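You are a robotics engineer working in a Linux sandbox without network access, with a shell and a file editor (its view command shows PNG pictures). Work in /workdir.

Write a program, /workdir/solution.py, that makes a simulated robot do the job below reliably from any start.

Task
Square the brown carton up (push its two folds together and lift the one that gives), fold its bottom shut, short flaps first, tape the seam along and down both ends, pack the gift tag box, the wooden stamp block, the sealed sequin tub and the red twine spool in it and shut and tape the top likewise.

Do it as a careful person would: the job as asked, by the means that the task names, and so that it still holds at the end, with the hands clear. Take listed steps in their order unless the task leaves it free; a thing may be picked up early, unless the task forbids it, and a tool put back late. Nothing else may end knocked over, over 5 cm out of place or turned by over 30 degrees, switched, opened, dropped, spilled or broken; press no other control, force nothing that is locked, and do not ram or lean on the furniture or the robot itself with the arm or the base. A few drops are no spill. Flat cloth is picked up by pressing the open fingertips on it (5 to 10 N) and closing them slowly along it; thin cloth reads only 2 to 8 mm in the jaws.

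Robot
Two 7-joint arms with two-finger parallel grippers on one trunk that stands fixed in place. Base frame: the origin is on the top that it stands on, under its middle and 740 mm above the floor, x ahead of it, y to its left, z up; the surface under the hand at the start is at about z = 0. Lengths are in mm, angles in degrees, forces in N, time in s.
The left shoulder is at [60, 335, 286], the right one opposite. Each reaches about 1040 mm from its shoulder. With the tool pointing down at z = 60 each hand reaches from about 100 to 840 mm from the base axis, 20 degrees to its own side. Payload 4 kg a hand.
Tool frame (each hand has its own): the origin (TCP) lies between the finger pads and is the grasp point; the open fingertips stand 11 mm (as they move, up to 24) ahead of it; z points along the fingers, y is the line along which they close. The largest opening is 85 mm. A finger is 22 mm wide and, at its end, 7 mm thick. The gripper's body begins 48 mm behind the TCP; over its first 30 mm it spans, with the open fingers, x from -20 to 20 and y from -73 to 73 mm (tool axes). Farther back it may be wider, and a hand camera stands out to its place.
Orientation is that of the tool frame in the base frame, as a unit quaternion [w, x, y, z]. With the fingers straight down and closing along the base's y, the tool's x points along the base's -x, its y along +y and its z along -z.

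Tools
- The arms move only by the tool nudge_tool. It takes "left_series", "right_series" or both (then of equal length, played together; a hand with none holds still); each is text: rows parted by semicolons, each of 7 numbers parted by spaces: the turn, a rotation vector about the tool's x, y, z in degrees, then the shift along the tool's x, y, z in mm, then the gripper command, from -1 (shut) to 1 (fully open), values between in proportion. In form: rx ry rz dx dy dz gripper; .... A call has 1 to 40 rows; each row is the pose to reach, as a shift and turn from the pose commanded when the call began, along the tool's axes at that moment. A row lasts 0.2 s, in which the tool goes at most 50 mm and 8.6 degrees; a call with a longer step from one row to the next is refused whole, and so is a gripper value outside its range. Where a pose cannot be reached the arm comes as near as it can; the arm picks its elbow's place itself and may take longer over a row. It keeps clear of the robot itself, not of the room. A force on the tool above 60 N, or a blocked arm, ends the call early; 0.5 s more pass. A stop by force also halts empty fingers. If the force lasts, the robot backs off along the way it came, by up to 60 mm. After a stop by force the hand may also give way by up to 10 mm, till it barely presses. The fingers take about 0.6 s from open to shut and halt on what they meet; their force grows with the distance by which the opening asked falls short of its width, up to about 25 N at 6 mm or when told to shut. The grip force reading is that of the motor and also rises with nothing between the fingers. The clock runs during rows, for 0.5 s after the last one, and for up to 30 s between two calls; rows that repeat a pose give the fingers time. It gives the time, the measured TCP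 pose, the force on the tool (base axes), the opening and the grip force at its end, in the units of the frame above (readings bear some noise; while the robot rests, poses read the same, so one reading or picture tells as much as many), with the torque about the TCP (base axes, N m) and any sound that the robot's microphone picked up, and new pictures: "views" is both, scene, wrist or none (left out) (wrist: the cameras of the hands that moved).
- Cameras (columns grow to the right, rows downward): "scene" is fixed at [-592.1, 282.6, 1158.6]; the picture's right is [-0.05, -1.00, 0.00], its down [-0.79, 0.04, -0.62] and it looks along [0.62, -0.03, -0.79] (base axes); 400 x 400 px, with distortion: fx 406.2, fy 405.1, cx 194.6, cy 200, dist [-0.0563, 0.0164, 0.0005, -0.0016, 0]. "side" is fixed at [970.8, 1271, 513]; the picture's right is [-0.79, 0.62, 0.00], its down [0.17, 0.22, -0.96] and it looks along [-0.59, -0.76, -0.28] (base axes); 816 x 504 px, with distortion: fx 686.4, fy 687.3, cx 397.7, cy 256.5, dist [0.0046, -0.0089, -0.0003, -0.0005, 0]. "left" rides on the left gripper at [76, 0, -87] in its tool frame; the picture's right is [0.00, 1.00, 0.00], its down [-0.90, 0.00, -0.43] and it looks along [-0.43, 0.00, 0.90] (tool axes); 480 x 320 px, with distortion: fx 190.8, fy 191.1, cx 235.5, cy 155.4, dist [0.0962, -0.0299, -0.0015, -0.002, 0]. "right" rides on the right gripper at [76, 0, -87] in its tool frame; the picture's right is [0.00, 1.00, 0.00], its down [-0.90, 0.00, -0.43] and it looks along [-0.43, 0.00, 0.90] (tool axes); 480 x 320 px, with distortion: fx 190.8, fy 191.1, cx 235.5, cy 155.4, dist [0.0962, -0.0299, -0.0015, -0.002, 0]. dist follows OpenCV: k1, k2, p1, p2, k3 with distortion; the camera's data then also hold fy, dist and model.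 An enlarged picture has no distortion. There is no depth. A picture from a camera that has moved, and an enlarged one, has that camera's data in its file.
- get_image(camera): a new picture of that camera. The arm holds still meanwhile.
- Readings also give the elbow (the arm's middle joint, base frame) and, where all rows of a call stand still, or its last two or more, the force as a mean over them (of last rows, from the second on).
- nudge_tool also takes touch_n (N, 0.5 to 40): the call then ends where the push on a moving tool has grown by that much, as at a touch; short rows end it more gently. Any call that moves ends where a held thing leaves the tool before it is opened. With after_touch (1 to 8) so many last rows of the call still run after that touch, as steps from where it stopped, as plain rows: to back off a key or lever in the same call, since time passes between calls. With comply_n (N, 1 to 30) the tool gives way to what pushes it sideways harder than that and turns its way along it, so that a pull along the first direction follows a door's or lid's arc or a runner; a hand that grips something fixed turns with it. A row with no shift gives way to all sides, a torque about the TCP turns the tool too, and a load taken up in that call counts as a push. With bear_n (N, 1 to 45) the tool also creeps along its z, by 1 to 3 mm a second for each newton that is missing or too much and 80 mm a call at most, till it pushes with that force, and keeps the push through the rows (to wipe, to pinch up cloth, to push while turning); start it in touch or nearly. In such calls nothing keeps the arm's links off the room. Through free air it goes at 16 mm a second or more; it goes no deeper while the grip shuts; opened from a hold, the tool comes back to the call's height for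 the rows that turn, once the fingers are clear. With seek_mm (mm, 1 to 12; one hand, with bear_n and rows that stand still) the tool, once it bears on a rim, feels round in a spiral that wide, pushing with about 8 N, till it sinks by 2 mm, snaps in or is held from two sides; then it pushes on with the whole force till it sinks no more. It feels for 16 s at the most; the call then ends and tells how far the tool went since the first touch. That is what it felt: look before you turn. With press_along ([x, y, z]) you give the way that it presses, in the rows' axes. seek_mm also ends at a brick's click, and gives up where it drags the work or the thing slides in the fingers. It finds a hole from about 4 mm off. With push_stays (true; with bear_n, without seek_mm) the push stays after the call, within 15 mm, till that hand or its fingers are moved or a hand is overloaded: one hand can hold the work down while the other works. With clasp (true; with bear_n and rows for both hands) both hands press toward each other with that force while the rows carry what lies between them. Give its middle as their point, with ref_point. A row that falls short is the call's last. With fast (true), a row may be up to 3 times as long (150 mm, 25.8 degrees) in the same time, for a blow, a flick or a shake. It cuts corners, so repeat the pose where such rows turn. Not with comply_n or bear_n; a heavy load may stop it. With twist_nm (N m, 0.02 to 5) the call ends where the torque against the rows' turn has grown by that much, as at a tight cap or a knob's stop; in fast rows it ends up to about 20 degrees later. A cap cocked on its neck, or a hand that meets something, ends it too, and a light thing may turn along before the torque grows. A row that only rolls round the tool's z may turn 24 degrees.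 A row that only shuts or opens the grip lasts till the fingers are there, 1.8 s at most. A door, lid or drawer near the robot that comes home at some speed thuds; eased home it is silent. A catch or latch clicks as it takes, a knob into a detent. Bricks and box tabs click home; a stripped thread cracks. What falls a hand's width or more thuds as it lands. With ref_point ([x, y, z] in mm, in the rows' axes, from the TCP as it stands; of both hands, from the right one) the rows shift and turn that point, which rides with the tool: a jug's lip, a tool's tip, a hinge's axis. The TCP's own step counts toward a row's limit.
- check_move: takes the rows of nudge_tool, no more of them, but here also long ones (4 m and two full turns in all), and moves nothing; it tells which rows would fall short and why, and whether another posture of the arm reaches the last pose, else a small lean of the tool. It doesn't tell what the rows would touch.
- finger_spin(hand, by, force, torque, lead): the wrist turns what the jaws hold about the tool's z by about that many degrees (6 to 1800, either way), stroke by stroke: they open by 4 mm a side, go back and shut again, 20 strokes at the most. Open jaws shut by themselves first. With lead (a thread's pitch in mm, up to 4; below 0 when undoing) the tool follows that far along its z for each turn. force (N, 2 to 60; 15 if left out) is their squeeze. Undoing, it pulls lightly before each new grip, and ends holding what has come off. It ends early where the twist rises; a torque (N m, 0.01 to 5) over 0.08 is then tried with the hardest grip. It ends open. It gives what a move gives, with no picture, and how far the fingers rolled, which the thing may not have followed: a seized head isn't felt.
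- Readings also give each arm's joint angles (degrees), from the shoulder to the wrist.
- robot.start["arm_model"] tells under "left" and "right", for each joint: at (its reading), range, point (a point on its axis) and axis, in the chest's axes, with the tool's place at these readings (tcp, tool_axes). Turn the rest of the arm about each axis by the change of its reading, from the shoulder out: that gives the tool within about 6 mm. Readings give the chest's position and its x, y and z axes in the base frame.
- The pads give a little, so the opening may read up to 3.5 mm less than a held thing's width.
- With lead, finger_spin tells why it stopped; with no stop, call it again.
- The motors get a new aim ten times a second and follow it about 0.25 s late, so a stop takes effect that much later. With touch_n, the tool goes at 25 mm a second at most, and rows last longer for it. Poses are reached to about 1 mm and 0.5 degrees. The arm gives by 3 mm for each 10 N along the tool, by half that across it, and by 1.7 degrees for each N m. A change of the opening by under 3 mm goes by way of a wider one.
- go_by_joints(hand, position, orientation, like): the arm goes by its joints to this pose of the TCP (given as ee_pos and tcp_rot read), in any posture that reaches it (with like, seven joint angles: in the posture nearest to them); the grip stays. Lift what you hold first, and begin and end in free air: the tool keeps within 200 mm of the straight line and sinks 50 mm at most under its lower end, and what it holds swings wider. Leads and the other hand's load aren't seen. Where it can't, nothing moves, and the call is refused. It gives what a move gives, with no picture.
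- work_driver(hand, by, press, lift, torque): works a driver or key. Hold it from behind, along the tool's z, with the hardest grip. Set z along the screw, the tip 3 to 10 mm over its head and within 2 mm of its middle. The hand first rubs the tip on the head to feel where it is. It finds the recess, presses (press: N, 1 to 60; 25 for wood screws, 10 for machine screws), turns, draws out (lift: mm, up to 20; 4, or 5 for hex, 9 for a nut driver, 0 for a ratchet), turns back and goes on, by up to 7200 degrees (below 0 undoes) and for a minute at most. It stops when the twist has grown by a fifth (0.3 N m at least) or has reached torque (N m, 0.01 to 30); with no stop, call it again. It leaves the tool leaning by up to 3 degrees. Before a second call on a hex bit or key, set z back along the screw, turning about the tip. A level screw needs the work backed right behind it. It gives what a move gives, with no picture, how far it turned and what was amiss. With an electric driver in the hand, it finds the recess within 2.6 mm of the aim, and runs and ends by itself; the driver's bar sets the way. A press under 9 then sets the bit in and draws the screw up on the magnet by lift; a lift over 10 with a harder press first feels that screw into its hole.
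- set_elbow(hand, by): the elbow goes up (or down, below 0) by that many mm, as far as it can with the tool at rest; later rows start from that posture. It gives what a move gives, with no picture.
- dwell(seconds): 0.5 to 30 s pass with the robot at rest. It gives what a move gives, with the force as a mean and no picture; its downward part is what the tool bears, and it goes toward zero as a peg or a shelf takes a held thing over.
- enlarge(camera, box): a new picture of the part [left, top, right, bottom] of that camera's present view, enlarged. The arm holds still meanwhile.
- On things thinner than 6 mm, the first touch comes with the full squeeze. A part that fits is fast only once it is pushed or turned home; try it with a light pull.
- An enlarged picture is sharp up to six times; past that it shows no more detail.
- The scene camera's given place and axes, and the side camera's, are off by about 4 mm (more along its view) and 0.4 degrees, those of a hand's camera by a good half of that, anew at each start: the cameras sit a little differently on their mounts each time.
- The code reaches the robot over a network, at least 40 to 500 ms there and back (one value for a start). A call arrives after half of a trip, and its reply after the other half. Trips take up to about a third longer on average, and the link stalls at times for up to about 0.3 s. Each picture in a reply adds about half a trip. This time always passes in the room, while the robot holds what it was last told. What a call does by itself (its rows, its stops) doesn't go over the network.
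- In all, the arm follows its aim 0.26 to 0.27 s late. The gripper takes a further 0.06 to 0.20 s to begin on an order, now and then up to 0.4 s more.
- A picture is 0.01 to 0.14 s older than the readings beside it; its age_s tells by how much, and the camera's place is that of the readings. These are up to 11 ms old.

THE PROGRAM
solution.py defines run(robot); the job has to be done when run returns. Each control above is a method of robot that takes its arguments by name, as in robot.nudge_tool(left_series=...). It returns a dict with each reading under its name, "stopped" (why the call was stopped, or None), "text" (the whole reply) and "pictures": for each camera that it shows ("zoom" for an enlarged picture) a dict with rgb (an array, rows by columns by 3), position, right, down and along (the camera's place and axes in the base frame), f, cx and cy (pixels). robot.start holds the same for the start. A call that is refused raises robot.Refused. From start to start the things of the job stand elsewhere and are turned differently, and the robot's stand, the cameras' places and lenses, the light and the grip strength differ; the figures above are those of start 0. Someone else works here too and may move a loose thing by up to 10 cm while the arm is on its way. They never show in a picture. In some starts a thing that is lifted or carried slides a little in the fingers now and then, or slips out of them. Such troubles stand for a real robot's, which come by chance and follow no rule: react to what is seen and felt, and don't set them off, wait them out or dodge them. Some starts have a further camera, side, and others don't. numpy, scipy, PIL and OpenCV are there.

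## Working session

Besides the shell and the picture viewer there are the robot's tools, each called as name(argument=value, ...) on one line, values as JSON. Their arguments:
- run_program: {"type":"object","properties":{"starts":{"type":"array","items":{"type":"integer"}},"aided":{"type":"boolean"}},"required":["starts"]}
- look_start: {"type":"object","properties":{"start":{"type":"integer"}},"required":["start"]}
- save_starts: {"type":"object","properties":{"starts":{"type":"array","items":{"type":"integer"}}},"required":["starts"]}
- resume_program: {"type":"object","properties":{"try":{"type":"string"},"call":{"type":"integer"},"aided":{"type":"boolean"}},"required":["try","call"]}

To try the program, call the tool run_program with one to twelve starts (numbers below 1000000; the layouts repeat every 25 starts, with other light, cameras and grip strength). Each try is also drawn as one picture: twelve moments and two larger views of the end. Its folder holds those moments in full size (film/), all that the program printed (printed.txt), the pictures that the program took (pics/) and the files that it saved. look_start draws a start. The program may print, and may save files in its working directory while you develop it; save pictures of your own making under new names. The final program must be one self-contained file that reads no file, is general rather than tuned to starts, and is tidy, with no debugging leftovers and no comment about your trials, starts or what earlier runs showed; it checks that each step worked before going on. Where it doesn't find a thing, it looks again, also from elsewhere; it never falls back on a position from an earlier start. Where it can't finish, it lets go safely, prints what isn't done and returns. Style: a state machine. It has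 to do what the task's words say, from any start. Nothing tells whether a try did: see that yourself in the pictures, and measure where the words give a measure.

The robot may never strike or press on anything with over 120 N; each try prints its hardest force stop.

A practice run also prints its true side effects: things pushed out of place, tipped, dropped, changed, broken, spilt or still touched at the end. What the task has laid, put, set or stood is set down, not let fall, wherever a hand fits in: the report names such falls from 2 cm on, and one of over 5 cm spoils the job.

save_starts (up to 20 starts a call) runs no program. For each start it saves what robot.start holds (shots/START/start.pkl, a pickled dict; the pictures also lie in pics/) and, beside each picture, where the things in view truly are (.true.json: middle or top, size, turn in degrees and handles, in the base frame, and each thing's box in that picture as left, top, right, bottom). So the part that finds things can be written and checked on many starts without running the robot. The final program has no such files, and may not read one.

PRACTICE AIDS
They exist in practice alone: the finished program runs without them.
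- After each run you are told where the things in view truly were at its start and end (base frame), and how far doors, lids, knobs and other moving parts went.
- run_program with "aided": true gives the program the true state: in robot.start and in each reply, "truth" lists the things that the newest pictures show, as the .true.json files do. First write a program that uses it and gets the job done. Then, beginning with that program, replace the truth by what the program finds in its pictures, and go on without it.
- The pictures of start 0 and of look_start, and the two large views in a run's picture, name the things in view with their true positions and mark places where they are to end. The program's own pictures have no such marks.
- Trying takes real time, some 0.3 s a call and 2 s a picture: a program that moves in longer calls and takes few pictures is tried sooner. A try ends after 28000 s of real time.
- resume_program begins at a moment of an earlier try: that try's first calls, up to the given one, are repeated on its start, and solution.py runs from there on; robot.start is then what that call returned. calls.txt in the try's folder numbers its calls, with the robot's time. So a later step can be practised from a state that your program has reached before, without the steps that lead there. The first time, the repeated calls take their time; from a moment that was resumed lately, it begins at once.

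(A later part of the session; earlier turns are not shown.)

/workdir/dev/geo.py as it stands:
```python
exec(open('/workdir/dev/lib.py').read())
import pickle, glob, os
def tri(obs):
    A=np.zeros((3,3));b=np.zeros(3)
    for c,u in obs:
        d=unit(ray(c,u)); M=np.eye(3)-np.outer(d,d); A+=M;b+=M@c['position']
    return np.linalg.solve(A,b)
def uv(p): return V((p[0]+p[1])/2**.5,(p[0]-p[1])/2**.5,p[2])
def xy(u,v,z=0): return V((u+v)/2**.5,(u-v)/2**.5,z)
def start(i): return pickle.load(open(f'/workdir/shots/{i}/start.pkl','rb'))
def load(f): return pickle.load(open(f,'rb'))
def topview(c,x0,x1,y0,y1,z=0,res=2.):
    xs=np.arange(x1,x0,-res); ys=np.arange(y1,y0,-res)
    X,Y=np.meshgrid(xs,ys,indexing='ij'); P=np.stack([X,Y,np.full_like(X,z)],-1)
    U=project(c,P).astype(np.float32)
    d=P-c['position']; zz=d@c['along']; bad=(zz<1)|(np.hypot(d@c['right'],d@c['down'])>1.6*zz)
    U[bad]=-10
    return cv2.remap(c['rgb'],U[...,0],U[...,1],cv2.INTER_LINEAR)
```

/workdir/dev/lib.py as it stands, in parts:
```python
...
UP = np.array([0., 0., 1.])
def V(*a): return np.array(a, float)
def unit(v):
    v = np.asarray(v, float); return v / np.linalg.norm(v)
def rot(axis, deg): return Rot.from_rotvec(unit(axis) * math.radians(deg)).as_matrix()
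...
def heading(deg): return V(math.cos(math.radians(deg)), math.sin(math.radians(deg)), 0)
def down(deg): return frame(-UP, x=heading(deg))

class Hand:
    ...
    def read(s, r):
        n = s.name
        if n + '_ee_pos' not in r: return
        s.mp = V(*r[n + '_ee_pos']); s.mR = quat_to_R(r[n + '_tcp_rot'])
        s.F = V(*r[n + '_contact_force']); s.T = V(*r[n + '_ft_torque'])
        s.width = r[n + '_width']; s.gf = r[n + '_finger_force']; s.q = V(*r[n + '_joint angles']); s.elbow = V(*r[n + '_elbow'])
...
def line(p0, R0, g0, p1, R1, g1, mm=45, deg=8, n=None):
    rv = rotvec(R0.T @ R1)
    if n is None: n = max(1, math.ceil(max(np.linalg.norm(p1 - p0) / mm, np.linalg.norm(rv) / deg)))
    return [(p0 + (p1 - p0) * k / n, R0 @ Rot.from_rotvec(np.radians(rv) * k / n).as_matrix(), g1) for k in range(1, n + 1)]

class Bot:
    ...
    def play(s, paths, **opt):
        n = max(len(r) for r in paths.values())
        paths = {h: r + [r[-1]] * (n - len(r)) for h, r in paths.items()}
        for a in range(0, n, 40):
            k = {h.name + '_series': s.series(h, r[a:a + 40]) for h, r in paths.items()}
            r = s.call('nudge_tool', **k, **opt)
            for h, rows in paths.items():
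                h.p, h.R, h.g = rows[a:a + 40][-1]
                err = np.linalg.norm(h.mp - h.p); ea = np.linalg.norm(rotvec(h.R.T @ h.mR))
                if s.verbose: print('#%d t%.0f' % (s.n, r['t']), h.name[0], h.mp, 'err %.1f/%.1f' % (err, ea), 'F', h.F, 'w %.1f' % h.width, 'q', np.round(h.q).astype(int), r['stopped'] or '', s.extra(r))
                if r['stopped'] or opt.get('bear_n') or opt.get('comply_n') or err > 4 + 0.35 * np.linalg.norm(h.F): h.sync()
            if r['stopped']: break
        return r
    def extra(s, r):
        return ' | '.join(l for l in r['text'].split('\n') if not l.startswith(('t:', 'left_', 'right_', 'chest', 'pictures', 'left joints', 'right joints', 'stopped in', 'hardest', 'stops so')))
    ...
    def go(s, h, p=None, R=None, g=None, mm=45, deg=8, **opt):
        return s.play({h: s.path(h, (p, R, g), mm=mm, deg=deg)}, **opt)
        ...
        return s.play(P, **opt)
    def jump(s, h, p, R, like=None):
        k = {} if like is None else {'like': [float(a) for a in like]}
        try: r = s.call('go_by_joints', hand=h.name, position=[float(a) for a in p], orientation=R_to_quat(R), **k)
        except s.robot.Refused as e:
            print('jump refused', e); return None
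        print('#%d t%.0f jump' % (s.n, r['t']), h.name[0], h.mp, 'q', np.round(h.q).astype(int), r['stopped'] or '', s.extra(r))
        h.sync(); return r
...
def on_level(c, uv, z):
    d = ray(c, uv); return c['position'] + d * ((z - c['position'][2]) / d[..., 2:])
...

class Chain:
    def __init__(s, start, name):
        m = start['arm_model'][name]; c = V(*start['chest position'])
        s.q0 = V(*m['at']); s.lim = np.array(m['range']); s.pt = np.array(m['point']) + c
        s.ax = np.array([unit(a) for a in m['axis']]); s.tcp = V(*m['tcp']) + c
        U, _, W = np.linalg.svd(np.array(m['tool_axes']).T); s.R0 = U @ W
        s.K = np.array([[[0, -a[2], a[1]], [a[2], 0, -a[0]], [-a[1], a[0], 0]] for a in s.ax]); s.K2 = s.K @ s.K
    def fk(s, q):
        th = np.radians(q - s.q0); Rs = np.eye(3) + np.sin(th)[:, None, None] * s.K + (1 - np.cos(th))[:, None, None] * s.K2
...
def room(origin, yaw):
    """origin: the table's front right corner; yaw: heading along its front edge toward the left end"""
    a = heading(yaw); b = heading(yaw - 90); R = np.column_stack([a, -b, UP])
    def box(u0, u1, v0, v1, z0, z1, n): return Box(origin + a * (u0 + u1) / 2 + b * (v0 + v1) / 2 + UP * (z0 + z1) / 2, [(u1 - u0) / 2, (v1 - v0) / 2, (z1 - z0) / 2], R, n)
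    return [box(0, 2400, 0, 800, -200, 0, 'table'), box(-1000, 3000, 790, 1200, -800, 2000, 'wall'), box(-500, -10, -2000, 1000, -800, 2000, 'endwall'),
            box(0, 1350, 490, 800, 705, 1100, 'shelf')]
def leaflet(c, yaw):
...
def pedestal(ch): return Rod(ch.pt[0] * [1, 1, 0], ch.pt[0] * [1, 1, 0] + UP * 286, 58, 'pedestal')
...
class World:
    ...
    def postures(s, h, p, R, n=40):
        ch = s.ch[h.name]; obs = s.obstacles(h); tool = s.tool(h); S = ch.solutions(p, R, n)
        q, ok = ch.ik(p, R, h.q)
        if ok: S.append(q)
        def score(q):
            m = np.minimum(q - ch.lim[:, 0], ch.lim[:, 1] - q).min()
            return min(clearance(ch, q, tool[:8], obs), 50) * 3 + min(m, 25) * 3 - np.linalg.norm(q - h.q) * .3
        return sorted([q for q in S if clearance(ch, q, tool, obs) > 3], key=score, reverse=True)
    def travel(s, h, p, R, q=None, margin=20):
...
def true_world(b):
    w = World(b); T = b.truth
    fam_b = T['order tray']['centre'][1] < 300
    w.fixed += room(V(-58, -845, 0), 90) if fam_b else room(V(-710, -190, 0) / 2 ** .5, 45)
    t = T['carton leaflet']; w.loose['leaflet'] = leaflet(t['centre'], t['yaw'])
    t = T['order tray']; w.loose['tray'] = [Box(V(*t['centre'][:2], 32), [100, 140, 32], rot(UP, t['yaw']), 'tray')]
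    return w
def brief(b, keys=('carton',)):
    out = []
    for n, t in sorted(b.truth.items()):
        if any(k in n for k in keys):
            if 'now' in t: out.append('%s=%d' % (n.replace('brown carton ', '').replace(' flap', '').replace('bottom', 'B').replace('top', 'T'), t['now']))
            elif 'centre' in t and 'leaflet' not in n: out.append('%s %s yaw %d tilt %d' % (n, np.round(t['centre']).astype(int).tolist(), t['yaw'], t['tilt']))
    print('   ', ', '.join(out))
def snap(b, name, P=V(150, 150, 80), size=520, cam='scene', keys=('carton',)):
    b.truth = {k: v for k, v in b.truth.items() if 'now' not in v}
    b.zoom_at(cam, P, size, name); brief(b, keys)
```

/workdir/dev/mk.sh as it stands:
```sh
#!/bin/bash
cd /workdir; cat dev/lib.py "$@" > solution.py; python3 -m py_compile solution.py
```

View /workdir/dev/m.png

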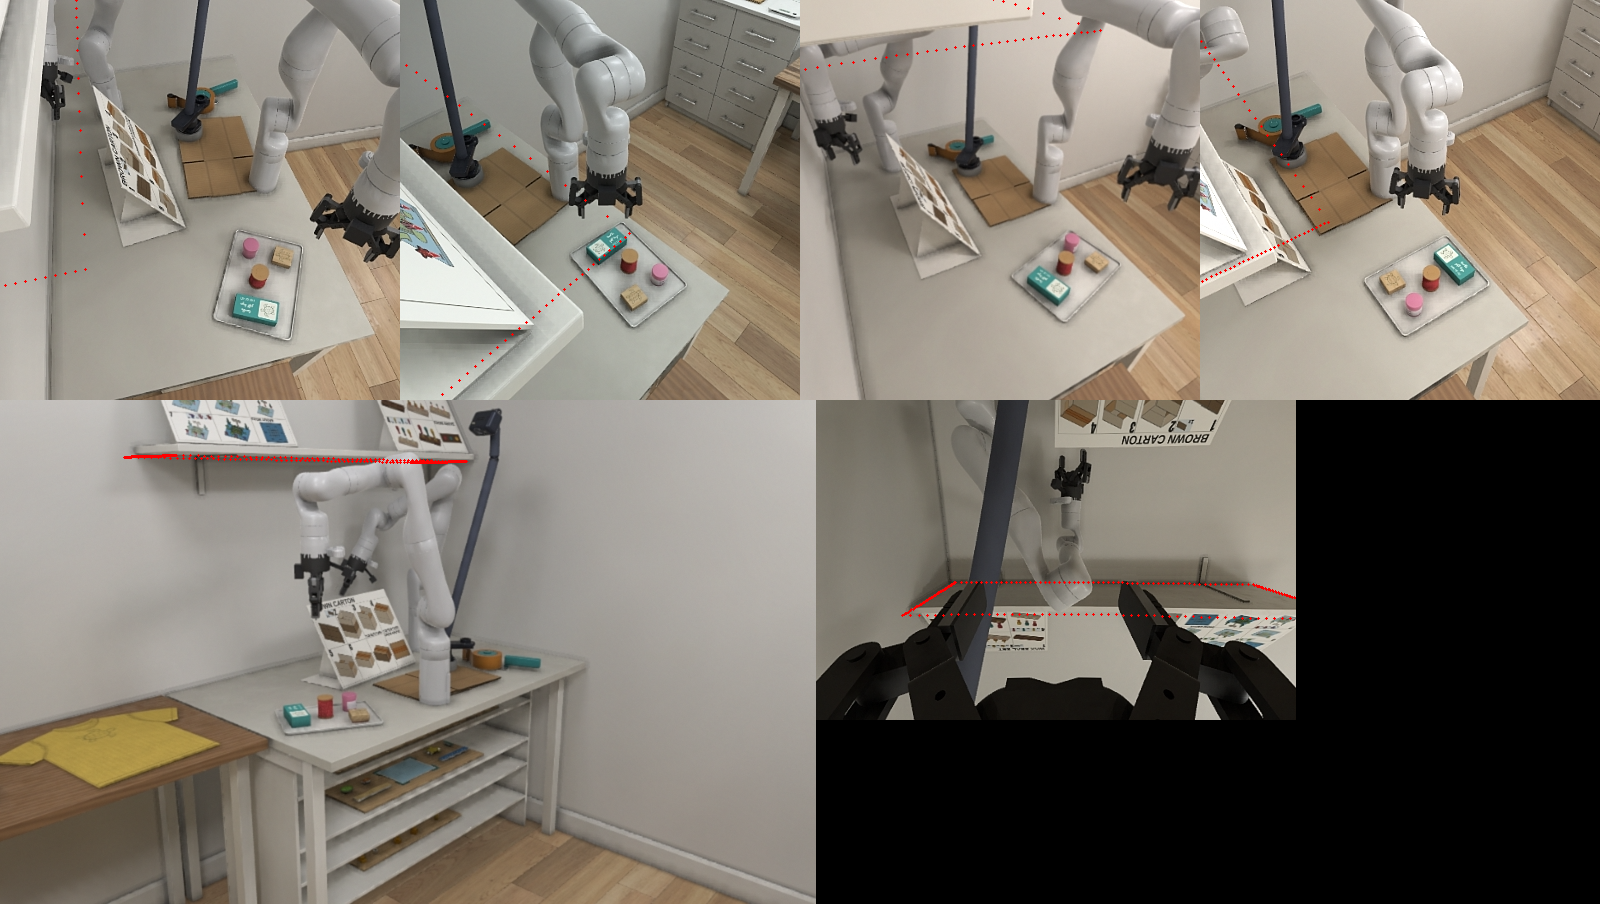

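```bash
cd /workdir; cat > dev/t.py <<'E'
exec(open('dev/geo.py').read())
S={i:start(i)['pictures'] for i in range(25)}
print(uv(tri([(S[8]['scene'],(183,312)),(S[13]['scene'],(80,251)),(S[5]['side'],(163,47))])))
print(uv(tri([(S[8]['scene'],(183,312)),(S[13]['scene'],(80,251)),(S[5]['scene'],(28,206))])))
for i in (3,5,9): print([uv(on_level(S[i]['scene'],p,0)) for p in {3:[(45,320),(372,322),(33,168)],5:[(52,330),(370,335)],9:[(30,330),(382,317)]}[i]])
E
python3 dev/t.py
```

```text
[865.6 288.9 742.7]
[836.9 274.7 714.3]
[array([468.8, 526.7,   0. ]), array([ 858.6, -245.6,    0. ]), array([-431.5,  535.6,    0. ])]
[array([613.6, 486.2,   0. ]), array([ 805.9, -294.5,    0. ])]
[array([478.8, 588.3,   0. ]), array([ 858. , -256.3,    0. ])]
```

```bash
cd /workdir; sed -i "s/box(0, 1350, 490, 800, 705, 1100, 'shelf')/box(0, 1350, 535, 800, 730, 1100, 'shelf')/" dev/lib.py; cat > dev/e2.py <<'E'
import time
def run(robot):
    b = Bot(robot); w=true_world(b)
    for h,p,az in [(b.R,V(180,100,200),90),(b.R,V(-200,-40,200),-45),(b.R,V(180,100,200),0),(b.R,V(330,-100,420),0),(b.L,V(-150,165,150),180),(b.L,V(400,400,150),30),(b.L,V(-200,-20,200),-45),(b.L,V(300,200,200),-90)]:
        if h is b.L and p[0]==-200: continue
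        t=time.process_time()
        w.travel(h,p,down(az)); print('cpu %.1f'%(time.process_time()-t))
    print(b.last['text'])
E
dev/mk.sh dev/e2.py
```

```text
(no output)
```

run_program(starts=[3], aided=true)

```text
start 3: the program ran to its end; ended at 90 s after 39 calls; force stops 0; side effects: none; picture: runs/013_start3/film.png
truly, at the start (base frame, mm): brown carton middle [113.0, 198.0, 2.0], turned -135.0 degrees; gift tag box middle [264.0, 372.0, 20.0], turned 107.0 degrees; brown carton inside top [82.0, 230.0, 79.0], turned -135.0 degrees; wooden stamp block middle [440.0, 370.0, 16.0], turned 100.0 degrees; sealed sequin tub middle [412.0, 459.0, 29.0], turned 104.0 degrees; red twine spool middle [344.0, 402.0, 34.0], turned -76.0 degrees; carton leaflet middle [325.0, -14.0, 133.0], turned -135.0 degrees; order tray middle [351.0, 394.0, 5.0], turned 104.0 degrees
truly, at the end (base frame, mm): brown carton middle [113.0, 198.0, 2.0], turned -135.0 degrees; gift tag box middle [264.0, 372.0, 20.0], turned 107.0 degrees; brown carton inside top [82.0, 230.0, 79.0], turned -135.0 degrees; wooden stamp block middle [440.0, 370.0, 16.0], turned 100.0 degrees; sealed sequin tub middle [412.0, 459.0, 29.0], turned 104.0 degrees; red twine spool middle [344.0, 402.0, 34.0], turned -76.0 degrees; order tray middle [351.0, 394.0, 5.0], turned 104.0 degrees; brown carton front top flap middle [176.0, 135.0, 2.0], turned to 0.0 degrees (shut 90.0, open 0.0); brown carton left top flap middle [198.0, 163.0, 8.0], turned to 0.0 degrees (shut 90.0, open 0.0); carton leaflet middle [325.0, -14.0, 133.0], turned -135.0 degrees; brown carton back top flap middle [70.0, 29.0, 11.0], turned to 0.0 degrees (shut 90.0, open 0.0); brown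 carton left wall middle [138.0, 223.0, 8.0], turned to 2.0 degrees (shut 90.0, open 0.0); brown carton back wall middle [7.0, 92.0, 11.0], turned to 178.0 degrees (shut 90.0, open 0.0); brown carton left bottom flap middle [78.0, 283.0, 8.0], turned to 0.0 degrees (shut 90.0, open 0.0); brown carton front bottom flap middle [50.0, 261.0, 2.0], turned to 0.0 degrees (shut 90.0, open 0.0); brown carton back bottom flap middle [-56.0, 155.0, 11.0], turned to 0.0 degrees (shut 90.0, open 0.0)
truly, parts that move: brown carton back top flap turns from 90 (shut) to 0 (open) degrees: 0 at the start, 0 to 0 on the way, 0 at the end; brown carton back wall turns from 90 (shut) to 0 (open) degrees: 178 at the start, 178 to 178 on the way, 178 at the end; brown carton back bottom flap turns from 90 (shut) to 0 (open) degrees: 0 at the start, 0 to 0 on the way, 0 at the end; brown carton front top flap turns from 90 (shut) to 0 (open) degrees: 0 at the start, 0 to 0 on the way, 0 at the end; brown carton left top flap turns from 90 (shut) to 0 (open) degrees: 0 at the start, 0 to 0 on the way, 0 at the end; brown carton left wall turns from 90 (shut) to 0 (open) degrees: 2 at the start, 2 to 2 on the way, 2 at the end; brown carton front bottom flap turns from 90 (shut) to 0 (open) degrees: 0 at the start, 0 to 0 on the way, 0 at the end; brown carton left bottom flap turns from 90 (shut) to 0 (open) degrees: 0 at the start, 0 to 0 on the way, 0 at the end
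3] q [ -13  -24 -113  133  -23   52 -110]  
#21 t43 jump r [  -6.8 -142.5  128.5] q [ -16  -27 -109  133  -24   51 -105]  
   wanted [ -18.  -25. -112.  133.  -21.   50. -108.]
#22 t44 jump r [  76.  -105.8  131. ] q [ -28  -28 -107  132  -19   45 -100]  
#23 t46 jump r [110.2   7.  159.5] q [ -53  -30 -119  113  -22   56  -74]  
#24 t49 jump r [180.5 100.  200.2] q [ -75  -33 -127   95  -28   67  -46]  
cpu 0.9
no way
cpu 0.1
travel left [111.  12. -36. 130.  11.  40.  26.] margin 20 8
#25 t53 jump l [430.4 308.9 450.6] q [   9   -8   13   92  -10   75 -105]  
#26 t56 jump l [316.  135.  577.6] q [ 23 -25   0  91 -16  72 -64]  
#27 t58 jump l [ 86.1  60.5 663.4] q [ 60 -38 -17  90   3  65 -44]  
   wanted [ 37. -42. -13.  90. -21.  69. -22.]
#28 t60 jump l [-70.7  72.4 553.4] q [ 53 -44 -30  95 -16  73 -18]  
   wanted [ 50. -46. -28.  95. -20.  74. -15.]
#29 t61 jump l [-73.   68.9 520.6] q [ 52 -43 -29  98 -22  75 -16]  
#30 t63 jump l [-80.9  74.1 434.2] q [ 55 -32 -30 106 -26  77 -20]  
#31 t65 jump l [-14.  140.4 251.6] q [ 59  -9 -39 124  -9  68   6]  
#32 t66 jump l [-25.3 180.8 218. ] q [ 73  -1 -36 128  -6  66  10]  
#33 t68 jump l [-150.   165.1  150.1] q [109  12 -38 130  12  41  25]  
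cpu 1.0
travel left [ 16.  20.  36. 119. -16.  46.  -0.] margin 20 4
#34 t72 jump l [-214.1   26.   384.6] q [ 84 -17 -48 115   8  37  -7]  
#35 t74 jump l [-287.9   41.5  591.5] q [ 60 -47 -58 101   2  32 -39]  
#36 t80 jump l [-229.8  154.9  781. ] q [  76  -29  -84   91   84   80 -143]  
   wanted [ 45. -72. -32.  91. -12.  36. -79.]
#37 t86 jump l [214.   59.7 709.5] q [ 35 -41  -9 101 -14  40 -52]  
#38 t88 jump l [465.7 186.2 413.5] q [ 26 -11  13 110 -16  42 -26]  
#39 t90 jump l [399.8 400.  149.6] q [ 16  20  35 119 -16  46   0]  
cpu 0.8
no way
cpu 0.2
t: 90.1
left_ee_pos: [399.8, 400.0, 149.6]
left_tcp_rot: [0.001, 0.966, 0.258, -0.001]
left_contact_force: [0.4, -0.5, 0.5]
left_ft_torque: [-0.01, 0.02, 0.0]
left_width: 85.1
left_finger_force: 0.0
left_joint angles: [15.6, 19.8, 35.3, 119.1, -16.1, 45.7, -0.4]
left_elbow: [200.0, 295.7, 680.8]
right_ee_pos: [180.3, 99.9, 200.4]
right_tcp_rot: [-0.001, 1.0, -0.002, -0.001]
right_contact_force: [-0.4, -0.3, 0.1]
right_ft_torque: [0.01, 0.0, -0.01]
right_width: 85.1
right_finger_force: 0.1
right_joint angles: [-74.7, -32.8, -127.2, 94.7, -28.1, 66.7, -45.8]
right_elbow: [-17.4, -107.0, 637.3]
chest position: [0.0, -0.0, 285.8]
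chest axes: [[1.0, 0.0, 0.0], [0.0, 1.0, 0.0], [0.0, 0.0, 1.0]]
stops so far: 1
```

```bash
cd /workdir; head -32 runs/013_start3/printed.txt
```

```text
travel right [-151.  -63.   81.   97.   62.   94.  -39.] margin 20 7
#1 t2 jump r [ 302.8 -291.4  295. ] q [ -84  -39  -57  115  -25   80 -122]  
#2 t4 jump r [ 203.3 -438.6  334.6] q [-109  -52  -56  116   -5   80 -116]  
#3 t6 jump r [  70.8 -460.4  418.8] q [-120  -58  -32  118    5   79 -100]  
#4 t8 jump r [ -50.7 -367.9  455.4] q [-131  -64   -7  119   16   78  -84]  
#5 t10 jump r [-21.2 -58.4 346.7] q [-148  -67   34  116   44   93  -50]  
#6 t13 jump r [ 43.6 -71.9 259.8] q [-144  -61   65  110   37  103  -40]  
#7 t15 jump r [180.6 100.  200. ] q [-151  -63   82   97   62   94  -39]  
cpu 0.7
travel right [  -7.  -30. -116.  105.  -30.   64. -143.] margin 20 9
#8 t18 jump r [ 82.   23.7 295.1] q [-149  -50   68  104   49   98  -64]  
#9 t20 jump r [ 25.  -84.1 342.4] q [-147  -38   53  111   37  103  -90]  
#10 t22 jump r [ -52.5 -121.9  328.3] q [-122  -57   24  125   43  108  -76]  
   wanted [-117.  -59.   22.  125.   43.  113.  -82.]
#11 t24 jump r [-184.3 -303.   388.1] q [-92 -36  17 123  46  97 -93]  
#12 t27 jump r [  89.9 -496.7  351.8] q [-53 -31  -6 122  18  80 -92]  
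#13 t29 jump r [ 278.8 -214.7  321.9] q [-13 -25 -30 121 -10  64 -92]  
#14 t31 jump r [155.7 -67.6 273.5] q [   0  -24  -53  124  -19   57 -103]  
#15 t33 jump r [  92.6 -167.6  175.3] q [ -11  -36  -82  134  -17   59 -115]  
#16 t35 jump r [ -47.1 -142.7  150.3] q [   1  -34  -95  128  -28   61 -108] stopped (right hand): the arm was blocked (forearm on something outside); the commanded pose is now the measured one the right forearm leant on something, up to 31 N | stopped (right hand): the arm was blocked (forearm on something outside); the commanded pose is now the measured one
   wanted [   8.  -31. -103.  127.  -33.   60. -105.]
#17 t37 jump r [-199.9  -40.1  200.2] q [  -5  -32 -112  105  -32   66 -140]  the right forearm leant on something, up to 13 N
   wanted [  -7.  -30. -116.  105.  -30.   64. -143.]
cpu 1.3
travel right [ -75.  -32. -129.   95.  -27.   66.  -46.] margin 20 7
#18 t39 jump r [-217.9  -26.2  202.5] q [  -1  -33 -110  104  -32   61 -131]  
#19 t41 jump r [-101.7 -143.   139.3] q [  -4  -27 -112  127  -29   56 -116]  
   wanted [  -7.  -25. -116.  126.  -26.   55. -119.]
#20 t42 jump r [ -36.8 -160.   130.3] q [ -13  -24 -113  133  -23   52 -110]  
#21 t43 jump r [  -6.8 -142.5  128.5] q [ -16  -27 -109  133  -24   51 -105]  
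   wanted [ -18.  -25. -112.  133.  -21.   50. -108.]
#22 t44 jump r [  76.  -105.8  131. ] q [ -28  -28 -107  132  -19   45 -100]  
```

```bash
cd /workdir; python3 - <<'E'
s=open('dev/lib.py').read()
a=s.index('class Chain:'); 
base=s[:a]
tail=s[s.index('def brief('):]
open('dev/lib0.py','w').write(base)
open('dev/lib2.py','w').write(tail)
E
cat > dev/lib1.py <<'E'

class Chain:
    """One arm's kinematics; every method takes a batch of postures."""
    def __init__(s, start, name):
        m = start['arm_model'][name]; c = V(*start['chest position'])
        s.q0 = V(*m['at']); s.lim = np.array(m['range']); s.pt = np.array(m['point']) + c
        s.ax = np.array([unit(a) for a in m['axis']]); s.tcp = V(*m['tcp']) + c
        U, _, W = np.linalg.svd(np.array(m['tool_axes']).T); s.R0 = U @ W
        s.K = np.array([[[0, -a[2], a[1]], [a[2], 0, -a[0]], [-a[1], a[0], 0]] for a in s.ax]); s.K2 = s.K @ s.K
        s.pedestal = Rod(s.pt[0] * [1, 1, 0], s.pt[0] * [1, 1, 0] + UP * 286, 56, 'pedestal')
    def fk(s, q):
        th = np.radians(np.atleast_2d(q) - s.q0)[..., None, None]; Rs = np.eye(3) + np.sin(th) * s.K + (1 - np.cos(th)) * s.K2
        n = len(Rs); R = np.broadcast_to(np.eye(3), (n, 3, 3)); t = np.zeros((n, 3)); P = np.empty((n, 7, 3)); A = np.empty((n, 7, 3))
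        for i in range(7):
            P[:, i] = R @ s.pt[i] + t; A[:, i] = R @ s.ax[i]
            R = R @ Rs[:, i]; t = P[:, i] - R @ s.pt[i]
        return R @ s.tcp + t, R @ s.R0, P, A
    def ik(s, p, R, q, iters=12, limited=False):
        q = np.atleast_2d(q).copy()
        for _ in range(iters):
            p1, R1, P, A = s.fk(q)
            e = np.c_[(p - p1) / 300, Rot.from_matrix(R @ R1.transpose(0, 2, 1)).as_rotvec()]
            ok = np.abs(e).max(1) < 3e-3
            if ok.all(): break
            J = np.concatenate([np.cross(A, p1[:, None] - P) / 300, A], 2)
            d = np.degrees(J @ np.linalg.solve(J.transpose(0, 2, 1) @ J + 1e-3 * np.eye(6), e[..., None]))[..., 0]
            q += d * np.minimum(1, 30 / np.maximum(np.abs(d).max(1, keepdims=True), 1e-9))
        return q, ok
    def room(s, q): return np.minimum(q - s.lim[:, 0], s.lim[:, 1] - q).min(-1)
    def solutions(s, p, R, n=48):
        q, ok = s.ik(p, R, np.random.default_rng(0).uniform(s.lim[:, 0], s.lim[:, 1], (n, 7)) * .8, 22)
        q = q[ok]
        def flip(q, i):
            f = q.copy(); f[:, i] += 180; f[:, i + 1] *= -1; f[:, i + 2] += 180; return f
        q = np.where(q[:, 3:4] < 0, flip(q, 2), q)
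        q = np.r_[q, flip(q, 0)]; q = np.r_[q, flip(q, 4)]
        q = (q + 180) % 360 - 180; q = q[s.room(q) > 2]
        return s.ik(p, R, q, 4)[0] if len(q) else q
    def balls(s, q, tool):
        p, R, P, A = s.fk(q)
        return np.concatenate([ARM_MIX @ P, tool[:, :3] @ R.transpose(0, 2, 1) + p[:, None]], 1), np.r_[ARM_RADII, tool[:, 3]]
    def gaps(s, q, tool, obstacles):
        B, r = s.balls(q, tool)
        G = [o.dist(B) - r for o in obstacles]
        own = np.full(B.shape[:2], 1e3); own[:, 9:] = s.pedestal.dist(B[:, 9:]) - r[9:]
        own[:, 12:] = np.minimum(own[:, 12:], (np.linalg.norm(B[:, 12:, None] - B[:, None, :5], axis=-1) - r[:5]).min(-1) - r[12:])
        return np.array(G + [own])
    def clearance(s, q, tool, obstacles): return s.gaps(q, tool, obstacles).min((0, 2))
    def why(s, q, tool, obstacles):
        G = s.gaps(q, tool, obstacles)[:, 0]; o, k = np.unravel_index(G.argmin(), G.shape)
        return '%.0f %s ball %d' % (G.min(), ([x.name for x in obstacles] + ['own'])[o], k)
_ARM = [(1, 3, .2, 60), (1, 3, .35, 50), (1, 3, .5, 46), (1, 3, .65, 48), (1, 3, .82, 56), (1, 3, 1, 64), (3, 5, .22, 54), (3, 5, .42, 44),
        (3, 5, .62, 40), (3, 5, .8, 46), (3, 5, 1, 52), (5, 6, .35, 46), (5, 6, .7, 40)]
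ARM_MIX = np.array([np.eye(7)[a] * (1 - t) + np.eye(7)[b] * t for a, b, t, r in _ARM]); ARM_RADII = V(*[a[3] for a in _ARM])
HAND_BALLS = np.array([[0, 0, -140, 42], [0, 0, -100, 40], [0, 0, -70, 24], [76, 0, -92, 24], [45, 0, -110, 18], [-42, 0, -100, 22],
                       [55, 25, -165, 22], [55, -25, -165, 22]], float)
def tip_reach(width): return 24 - 13 * (width / 85) ** 2
def hand_balls(width):
    w = width / 2; tip = tip_reach(width)
    B = [[0, s * y, z, r] for s in (1, -1) for y, z, r in ((w + 4, tip - 9, 9), (w + 6, tip - 28, 12), (w * .7 + 20, tip - 55, 20), (w * .4 + 28, -80, 22))]
    return np.r_[HAND_BALLS, B]
class Box:
    def __init__(s, centre, half, R=np.eye(3), name=''):
        s.c = np.asarray(centre, float); s.h = np.asarray(half, float); s.R = R; s.name = name
    def dist(s, P):
        d = np.abs((P - s.c) @ s.R) - s.h; e = np.maximum(d, 0)
        return np.sqrt((e * e).sum(-1)) + np.minimum(d.max(-1), 0)
class Rod:
    def __init__(s, a, b, r, name=''):
        s.a = np.asarray(a, float); s.d = np.asarray(b, float) - s.a; s.r = r; s.name = name
    def dist(s, P):
        P = P - s.a; e = P - np.clip(P @ s.d / max(s.d @ s.d, 1e-9), 0, 1)[..., None] * s.d
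        return np.sqrt((e * e).sum(-1)) - s.r
class Balls:
    def __init__(s, B, r, name=''): s.B = B; s.r = r; s.name = name
    def dist(s, P): return (np.sqrt(np.maximum((P * P).sum(-1)[..., None] - 2 * P @ s.B.T + (s.B * s.B).sum(-1), 0)) - s.r).min(-1)
MAST = [Rod([-12, 0, 110], [-159, 0, 729], 24, 'mast'), Rod([-159, 0, 760], [-120, 0, 870], 75, 'head'),
        Box([-15, 0, 105], [92, 28, 20], name='bracket'), Rod([0, 0, 0], [0, 0, 50], 48, 'foot')]
def room(origin, yaw):
    """origin: the table's front right corner; yaw: heading along its front edge toward the left end"""
    a = heading(yaw); b = heading(yaw - 90); R = np.column_stack([a, -b, UP])
    def box(u0, u1, v0, v1, z0, z1, n): return Box(origin + a * (u0 + u1) / 2 + b * (v0 + v1) / 2 + UP * (z0 + z1) / 2, [(u1 - u0) / 2, (v1 - v0) / 2, (z1 - z0) / 2], R, n)
    return [box(0, 2400, 0, 800, -200, 0, 'table'), box(-1000, 3000, 775, 1200, -800, 2000, 'wall'), box(-500, 5, -2000, 1000, -800, 2000, 'endwall'),
            box(0, 1330, 525, 800, 730, 1100, 'shelf')]
def leaflet(c, yaw):
    a = heading(yaw); n = heading(yaw + 90)      # n: from its foot toward its back
    c = V(c[0], c[1], 0); foot = c - n * 96; top = c + n * 60 + UP * 265; e = unit(top - foot)
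    return [Box((foot + top) / 2, [210, np.linalg.norm(top - foot) / 2, 4], np.column_stack([a, e, np.cross(a, e)]), 'leaflet'),
            Box(c + n * 40 + UP * 60, [200, 56, 60], np.column_stack([a, n, UP]), 'leaflet')]
def rrt(q0, q1, free, lim, seed=0, tries=600):
    rng = np.random.default_rng(seed)
    def reach(a, b):
        n = int(np.abs(b - a).max() / 3) + 1; t = np.arange(1, n + 1) / n; ok = free(a + (b - a) * t[:, None])
        return 1. if ok.all() else max(0., t[ok.argmin()] - 2 / n)
    if reach(q0, q1) == 1: return [q0, q1]
    trees = [([q0], [-1]), ([q1], [-1])]
    def grow(tr, q, most):
        i = int(np.linalg.norm(np.array(tr[0]) - q, axis=1).argmin()); a = tr[0][i]; q = a + (q - a) * min(1, most / np.linalg.norm(q - a))
        t = reach(a, q)
        if t > 0: tr[0].append(a + (q - a) * t); tr[1].append(i)
        return t
    def trace(tr):
        i = len(tr[0]) - 1; out = []
        while i >= 0: out.append(tr[0][i]); i = tr[1][i]
        return out
    for k in range(tries):
        a, b = trees[k % 2], trees[1 - k % 2]
        q = rng.uniform(lim[:, 0], lim[:, 1]) if k % 8 < 2 else np.clip(q0 + (q1 - q0) * rng.uniform() + rng.normal(0, 30, 7), lim[:, 0], lim[:, 1])
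        if grow(a, q, 60) > 0 and grow(b, a[0][-1], 1e3) == 1:
            path = trace(trees[0])[::-1] + trace(trees[1])[1:]
            for _ in range(60):
                if len(path) < 3: break
                i, j = sorted(rng.choice(len(path) - 1, 2, replace=False)); s, t = rng.uniform(size=2)
                x = path[i] + (path[i + 1] - path[i]) * s; y = path[j] + (path[j + 1] - path[j]) * t
                if rng.uniform() < .5:
                    if reach(x, y) == 1: path = path[:i + 1] + [x, y] + path[j + 1:]
                else:
                    m = int(rng.integers(1, len(path) - 1)); z = (path[m] + (path[m - 1] + path[m + 1]) / 2) / 2
                    if reach(path[m - 1], z) == 1 and reach(z, path[m + 1]) == 1: path[m] = z
            out = [path[0]]; i = 0
            while i < len(path) - 1:
                i = next(j for j in range(len(path) - 1, i, -1) if j == i + 1 or reach(path[i], path[j]) == 1); out.append(path[i])
            return out
    return None
def dense(poses, mm=45, deg=15):
    out = [poses[0][:2]]
    for a, b in zip(poses, poses[1:]): out += [r[:2] for r in line(a[0], a[1], 0, b[0], b[1], 0, mm, deg)]
    return out
class World:
    def __init__(s, b, start=None):
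        s.b = b; st = start or b.robot.start
        s.ch = {n: Chain(st, n) for n in ('left', 'right')}; s.fixed = list(MAST); s.loose = {}; s.held = {'left': np.zeros((0, 4)), 'right': np.zeros((0, 4))}
    def tool(s, h, width=None): return np.r_[hand_balls(h.width if width is None else width), s.held[h.name]]
    def obstacles(s, h, other=True, skip=()):
        o = s.b.R if h is s.b.L else s.b.L; ch = s.ch[o.name]; B, r = ch.balls(o.q, s.tool(o))
        return [x for x in s.fixed + [x for v in s.loose.values() for x in v] + [ch.pedestal] + [Balls(B[0], r, 'other arm')] * other if x.name not in skip]
    def posture(s, h, poses, width=None, skip=('table',), other=True, tool=None, verbose=True, near=.08):
        """the posture at poses[0] from which the arm follows all poses with the most room"""
        ch = s.ch[h.name]; obs = s.obstacles(h, other, skip); tool = s.tool(h, width) if tool is None else tool; poses = dense(poses)
        q = ch.solutions(*poses[0]); here, ok = ch.ik(*poses[0], h.q, 20)
        q0 = q = np.r_[q, here[ok]]; score = np.full(len(q), 60.); worst = q.copy()
        for k, (p, R) in enumerate(poses):
            if not len(q): break
            q, ok = ch.ik(p, R, q, 5)
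            m = np.where(ok, np.minimum(ch.clearance(q, tool, obs), ch.room(q) * 4), -500); worst[m < score] = q[m < score]; score = np.minimum(score, m)
            keep = score > -100; q, q0, score, worst = q[keep], q0[keep], score[keep], worst[keep]
        if not len(q): return None, -500
        i = (score - near * np.linalg.norm(q0 - h.q, axis=1)).argmax()
        if verbose: print('posture', h.name, np.round(q0[i]), 'score %.0f' % score[i], ch.why(worst[i], tool, obs), 'joint room %.0f' % ch.room(worst[i]))
        return q0[i], score[i]
    def travel(s, h, p, R, q=None, margin=25, then=()):
        ch = s.ch[h.name]; obs = s.obstacles(h); tool = s.tool(h)
        if q is None: q = s.posture(h, [(p, R), *then])[0]
        if q is None: print('no posture'); return False
        m = min(margin, ch.clearance(np.array([h.q, q]), tool, obs).min() - 1)
        path = rrt(h.q, q, lambda q: (ch.clearance(q, tool, obs) > m) & (ch.fk(q)[0][:, 2] < 650), ch.lim * .97)
        if not path: print('no way', m); return False
        for a, e in zip(path, path[1:]):
            n = int(np.abs(e - a).max() / 50) + 1
            for k in range(1, n + 1):
                w = a + (e - a) * k / n; pp, RR = (p, R) if (e is path[-1] and k == n) else [x[0] for x in ch.fk(w)[:2]]
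                r = s.b.jump(h, pp, RR, like=w, quiet=True)
                if r is None or np.abs(h.q - w).max() > 6: print('   wanted', np.round(w), 'got', np.round(h.q))
        print('#%d t%.0f travelled' % (s.b.n, s.b.last['t']), h.name, h.mp, np.round(h.q), 'margin %.0f' % m)
        h.p, h.R = p.copy(), R.copy()
        return True
def true_world(b, start=None):
    w = World(b, start); T = b.truth
    fam_b = T['order tray']['centre'][1] < 300
    w.fixed += room(V(-58, -820, 0), 90) if fam_b else room(V(-675, -175, 0) / 2 ** .5, 45)
    t = T['carton leaflet']; w.loose['leaflet'] = leaflet(t['centre'], t['yaw'])
    t = T['order tray']; w.loose['tray'] = [Box(V(*t['centre'][:2], 32), [100, 140, 32], rot(UP, t['yaw']), 'tray')]
    return w
E
python3 - <<'E'
s=open('/workdir/dev/lib0.py').read()
s=s.replace("def jump(s, h, p, R, like=None):","def jump(s, h, p, R, like=None, quiet=False):").replace("        print('#%d t%.0f jump'","        if not quiet or s.extra(r): print('#%d t%.0f jump'")
open('/workdir/dev/lib0.py','w').write(s)
E
cat > dev/mk.sh <<'E'
#!/bin/bash
cd /workdir; cat dev/lib0.py dev/lib1.py dev/lib2.py > dev/lib.py; cat dev/lib.py "$@" > solution.py; python3 -m py_compile solution.py
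E
cat > dev/e2.py <<'E'
def run(robot):
    b = Bot(robot); w=true_world(b); L,R_=b.L,b.R
    t=b.truth['brown carton']; c=V(*t['centre'])*[1,1,0]; yaw=t['yaw']; ex=heading(yaw)
    P=c+ex*10; R=down(yaw+90+45*0+0); R=down(yaw+180)
    c1=V(110,175,0); P1=c1+heading(-180)*10; R1=rot(UP,-45)@R
    w.travel(R_,P+UP*150,R,then=[(P+UP*20,R),(P1+UP*20,R1),(P1+UP*80,R1),(c1+V(135,0,80),R1),(c1+V(135,0,25),R1)])
    b.go(R_, P+UP*35)
    b.go(R_, P+UP*10, touch_n=8)
    z=R_.p[2]-2
    b.play({R_:b.path(R_,(P+V(-20,20,z),None),(P1+UP*z,R1),mm=12,deg=4)})
    snap(b,'a1')
    b.go(R_, R_.p+UP*60, g=0)
    t=b.truth['brown carton']; c=V(*t['centre'])*[1,1,0]; yaw=t['yaw']; ex=heading(yaw)
    b.go(R_, c-ex*130+UP*70, down(yaw+180),0)
    b.go(R_, c-ex*130+UP*35)
    b.go(R_, c-ex*130+UP*10, touch_n=3)
    b.go(R_, R_.p+UP*2)
    Rl=down(yaw); b.go(L,g=0)
    w.travel(L,c+ex*285+UP*150,Rl,then=[(c+ex*285+UP*20,Rl),(c+ex*200+UP*130,Rl),(c+ex*110+UP*160,Rl)])
    b.go(L,c+ex*285+UP*35)
    b.go(L,c+ex*285+UP*10,touch_n=3)
    b.go(L, L.p+UP*2)
    snap(b,'a2')
E
dev/mk.sh dev/e2.py
```

```text
(no output)
```

run_program(starts=[3], aided=true)

```text
start 3: the program ran to its end; ended at 38 s after 23 calls; force stops 0; side effects: none; picture: runs/014_start3/film.png
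truly, at the start (base frame, mm): brown carton middle [113.0, 198.0, 2.0], turned -135.0 degrees; gift tag box middle [264.0, 372.0, 20.0], turned 107.0 degrees; brown carton inside top [82.0, 230.0, 79.0], turned -135.0 degrees; wooden stamp block middle [440.0, 370.0, 16.0], turned 100.0 degrees; sealed sequin tub middle [412.0, 459.0, 29.0], turned 104.0 degrees; red twine spool middle [344.0, 402.0, 34.0], turned -76.0 degrees; carton leaflet middle [325.0, -14.0, 133.0], turned -135.0 degrees; order tray middle [351.0, 394.0, 5.0], turned 104.0 degrees
truly, at the end (base frame, mm): brown carton middle [103.0, 187.0, 2.0], turned -136.0 degrees; gift tag box middle [264.0, 372.0, 20.0], turned 107.0 degrees; brown carton inside top [72.0, 219.0, 79.0], turned -136.0 degrees; wooden stamp block middle [440.0, 370.0, 16.0], turned 100.0 degrees; sealed sequin tub middle [412.0, 459.0, 29.0], turned 104.0 degrees; red twine spool middle [344.0, 402.0, 34.0], turned -76.0 degrees; brown carton left wall middle [128.0, 211.0, 8.0], turned to 2.0 degrees (shut 90.0, open 0.0); carton leaflet middle [325.0, -14.0, 133.0], turned -135.0 degrees; brown carton left bottom flap middle [69.0, 273.0, 8.0], turned to 0.4 degrees (shut 90.0, open 0.0); brown carton left top flap middle [187.0, 150.0, 8.0], turned to 0.0 degrees (shut 90.0, open 0.0); brown carton front bottom flap middle [41.0, 251.0, 2.0], turned to 0.0 degrees (shut 90.0, open 0.0); brown carton front top flap middle [164.0, 123.0, 2.0], turned to 0.0 degrees (shut 90.0, open 0.0); order tray middle [351.0, 394.0, 5.0], turned 104.0 degrees; brown carton back top flap middle [56.0, 19.0, 11.0], turned to 0.0 degrees (shut 90.0, open 0.0); brown carton back wall middle [-5.0, 83.0, 11.0], turned to 178.0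 degrees (shut 90.0, open 0.0); brown carton back bottom flap middle [-67.0, 147.0, 11.0], turned to 0.0 degrees (shut 90.0, open 0.0)
truly, parts that move: brown carton back top flap turns from 90 (shut) to 0 (open) degrees: 0 at the start, 0 to 0 on the way, 0 at the end; brown carton front top flap turns from 90 (shut) to 0 (open) degrees: 0 at the start, 0 to 0 on the way, 0 at the end; brown carton left top flap turns from 90 (shut) to 0 (open) degrees: 0 at the start, 0 to 0 on the way, 0 at the end; brown carton left wall turns from 90 (shut) to 0 (open) degrees: 2 at the start, 2 to 2 on the way, 2 at the end; brown carton back wall turns from 90 (shut) to 0 (open) degrees: 178 at the start, 178 to 178 on the way, 178 at the end; brown carton left bottom flap turns from 90 (shut) to 0 (open) degrees: 0 at the start, 0 to 0.4 on the way, 0.4 at the end; brown carton front bottom flap turns from 90 (shut) to 0 (open) degrees: 0 at the start, 0 to 0 on the way, 0 at the end; brown carton back bottom flap turns from 90 (shut) to 0 (open) degrees: 0 at the start, 0 to 0 on the way, 0 at the end
[107.6 190.7  22.6] err 12.7/0.3 F [ 0.6 -1.5  1.1] w 85.1 q [ -82  -51 -154   89  -28   47  -15] stopped in row 1 (right hand): the force on the tool changed by as much as was asked; the commanded pose now lies on the row's line, as far along as the tool got 
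#8 t17 r [ 99.1 175.6  22.4] err 2.1/0.3 F [1.4 1.  2.6] w 85.6 q [ -78  -50 -149   93  -33   46  -56]  
    brown carton [103, 187, 2] yaw -136 tilt 0, back B=0, back T=0, back wall=178, front B=0, front T=0, left B=0, left T=0, left wall=2
#10 t18 r [ 98.  174.6  82.7] err 2.9/0.3 F [ 0.2 -0.2 -1. ] w 43.2 q [ -77  -44 -146   91  -29   53  -59]  
#11 t20 r [194.2 279.4  70.2] err 3.1/0.5 F [-0.4  0.3 -0.6] w 43.2 q [ -92  -58 -151   62  -26   66  -16]  
#12 t22 r [194.  278.7  35.9] err 3.0/0.4 F [-0.2 -1.1 -0.2] w 43.2 q [ -92  -60 -151   64  -28   62  -15]  
#13 t23 r [193.5 279.   22. ] err 12.5/0.4 F [-1.  -0.5 -0.1] w 43.2 q [ -92  -61 -151   64  -29   61  -14] stopped in row 1 (right hand): the force on the tool changed by as much as was asked; the commanded pose now lies on the row's line, as far along as the tool got 
#14 t25 r [194.  278.2  24.2] err 1.0/0.1 F [-0.5 -0.8 -0.7] w 43.2 q [ -92  -61 -151   64  -29   61  -14]  
#15 t26 l [396.4 500.6 326.6] err 0.1/0.0 F [0.1 0.4 0. ] w 42.4 q [  -4   10   28   93   -5   78 -148]  
posture left [ 80.  30. -50. 112.  30.  52.  -9.] score -63 -63 mast ball 9 joint room 26
jump refused it found no way there; nothing moved
   wanted [ 73.  28. -43. 109.  25.  54. -21.] got [ 47.  22. -20. 104.  16.  62. -63.]
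jump refused it found no way there; nothing moved
   wanted [ 80.  30. -50. 112.  30.  52.  -9.] got [ 47.  22. -20. 104.  16.  62. -63.]
#19 t32 travelled left [268.4  17.  196.2] [ 47.  22. -20. 104.  16.  62. -63.] margin -64
#20 t34 l [270.7  24.2 147.4] err 390.9/125.4 F [-0.7 -0.2  0. ] w 42.4 q [ 60  24  -1 110  10  52 -57]  left hand out of reach, approached as far as the arm can: row 2 (row 2: the arm would meet the other arm; short by 27.0 mm and 0.0 degrees)
#21 t37 l [218.9  19.4 127.9] err 343.2/0.0 F [ 0.6  0.  -0.2] w 42.4 q [ 64  24  -6 114  12  48 -67]  left hand out of reach, approached as far as the arm can: row 2 (row 2: the arm would meet the other arm; short by 35.0 mm and 0.0 degrees)
#22 t38 l [220.   19.3 130.2] err 1.1/0.0 F [ 0.3 -0.1 -0.1] w 42.4 q [ 64  24  -6 114  12  49 -66]  
    brown carton [103, 187, 2] yaw -136 tilt 0, back B=0, back T=0, back wall=178, front B=0, front T=0, left B=0, left T=0, left wall=2
```

```bash
cd /workdir; python3 - <<'E'
s=open('/workdir/dev/lib1.py').read()
s=s.replace("""        if q is None: q = s.posture(h, [(p, R), *then])[0]
        if q is None: print('no posture'); return False
""","""        if q is None:
            q, score = s.posture(h, [(p, R), *then])
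            if score < -8: raise RuntimeError('no posture')
""").replace("if not path: print('no way', m); return False","if not path: raise RuntimeError('no way %.0f' % m)")
open('/workdir/dev/lib1.py','w').write(s)
s=open('/workdir/dev/lib0.py').read()
s=s.replace("r['stopped'] or '', s.extra(r))","(r['stopped'] or '')[:70], s.extra(r))")
open('/workdir/dev/lib0.py','w').write(s)
s=open('/workdir/dev/e2.py').read()
s=s.replace("z=R_.p[2]-2","z=R_.p[2]; b.play({R_:[(R_.p,R_.R,1)]*4},bear_n=12); z=R_.p[2]").replace("mm=12,deg=4)})","mm=12,deg=4)},bear_n=12)")
open('/workdir/dev/e2.py','w').write(s)
E
dev/mk.sh dev/e2.py
```

```text
(no output)
```

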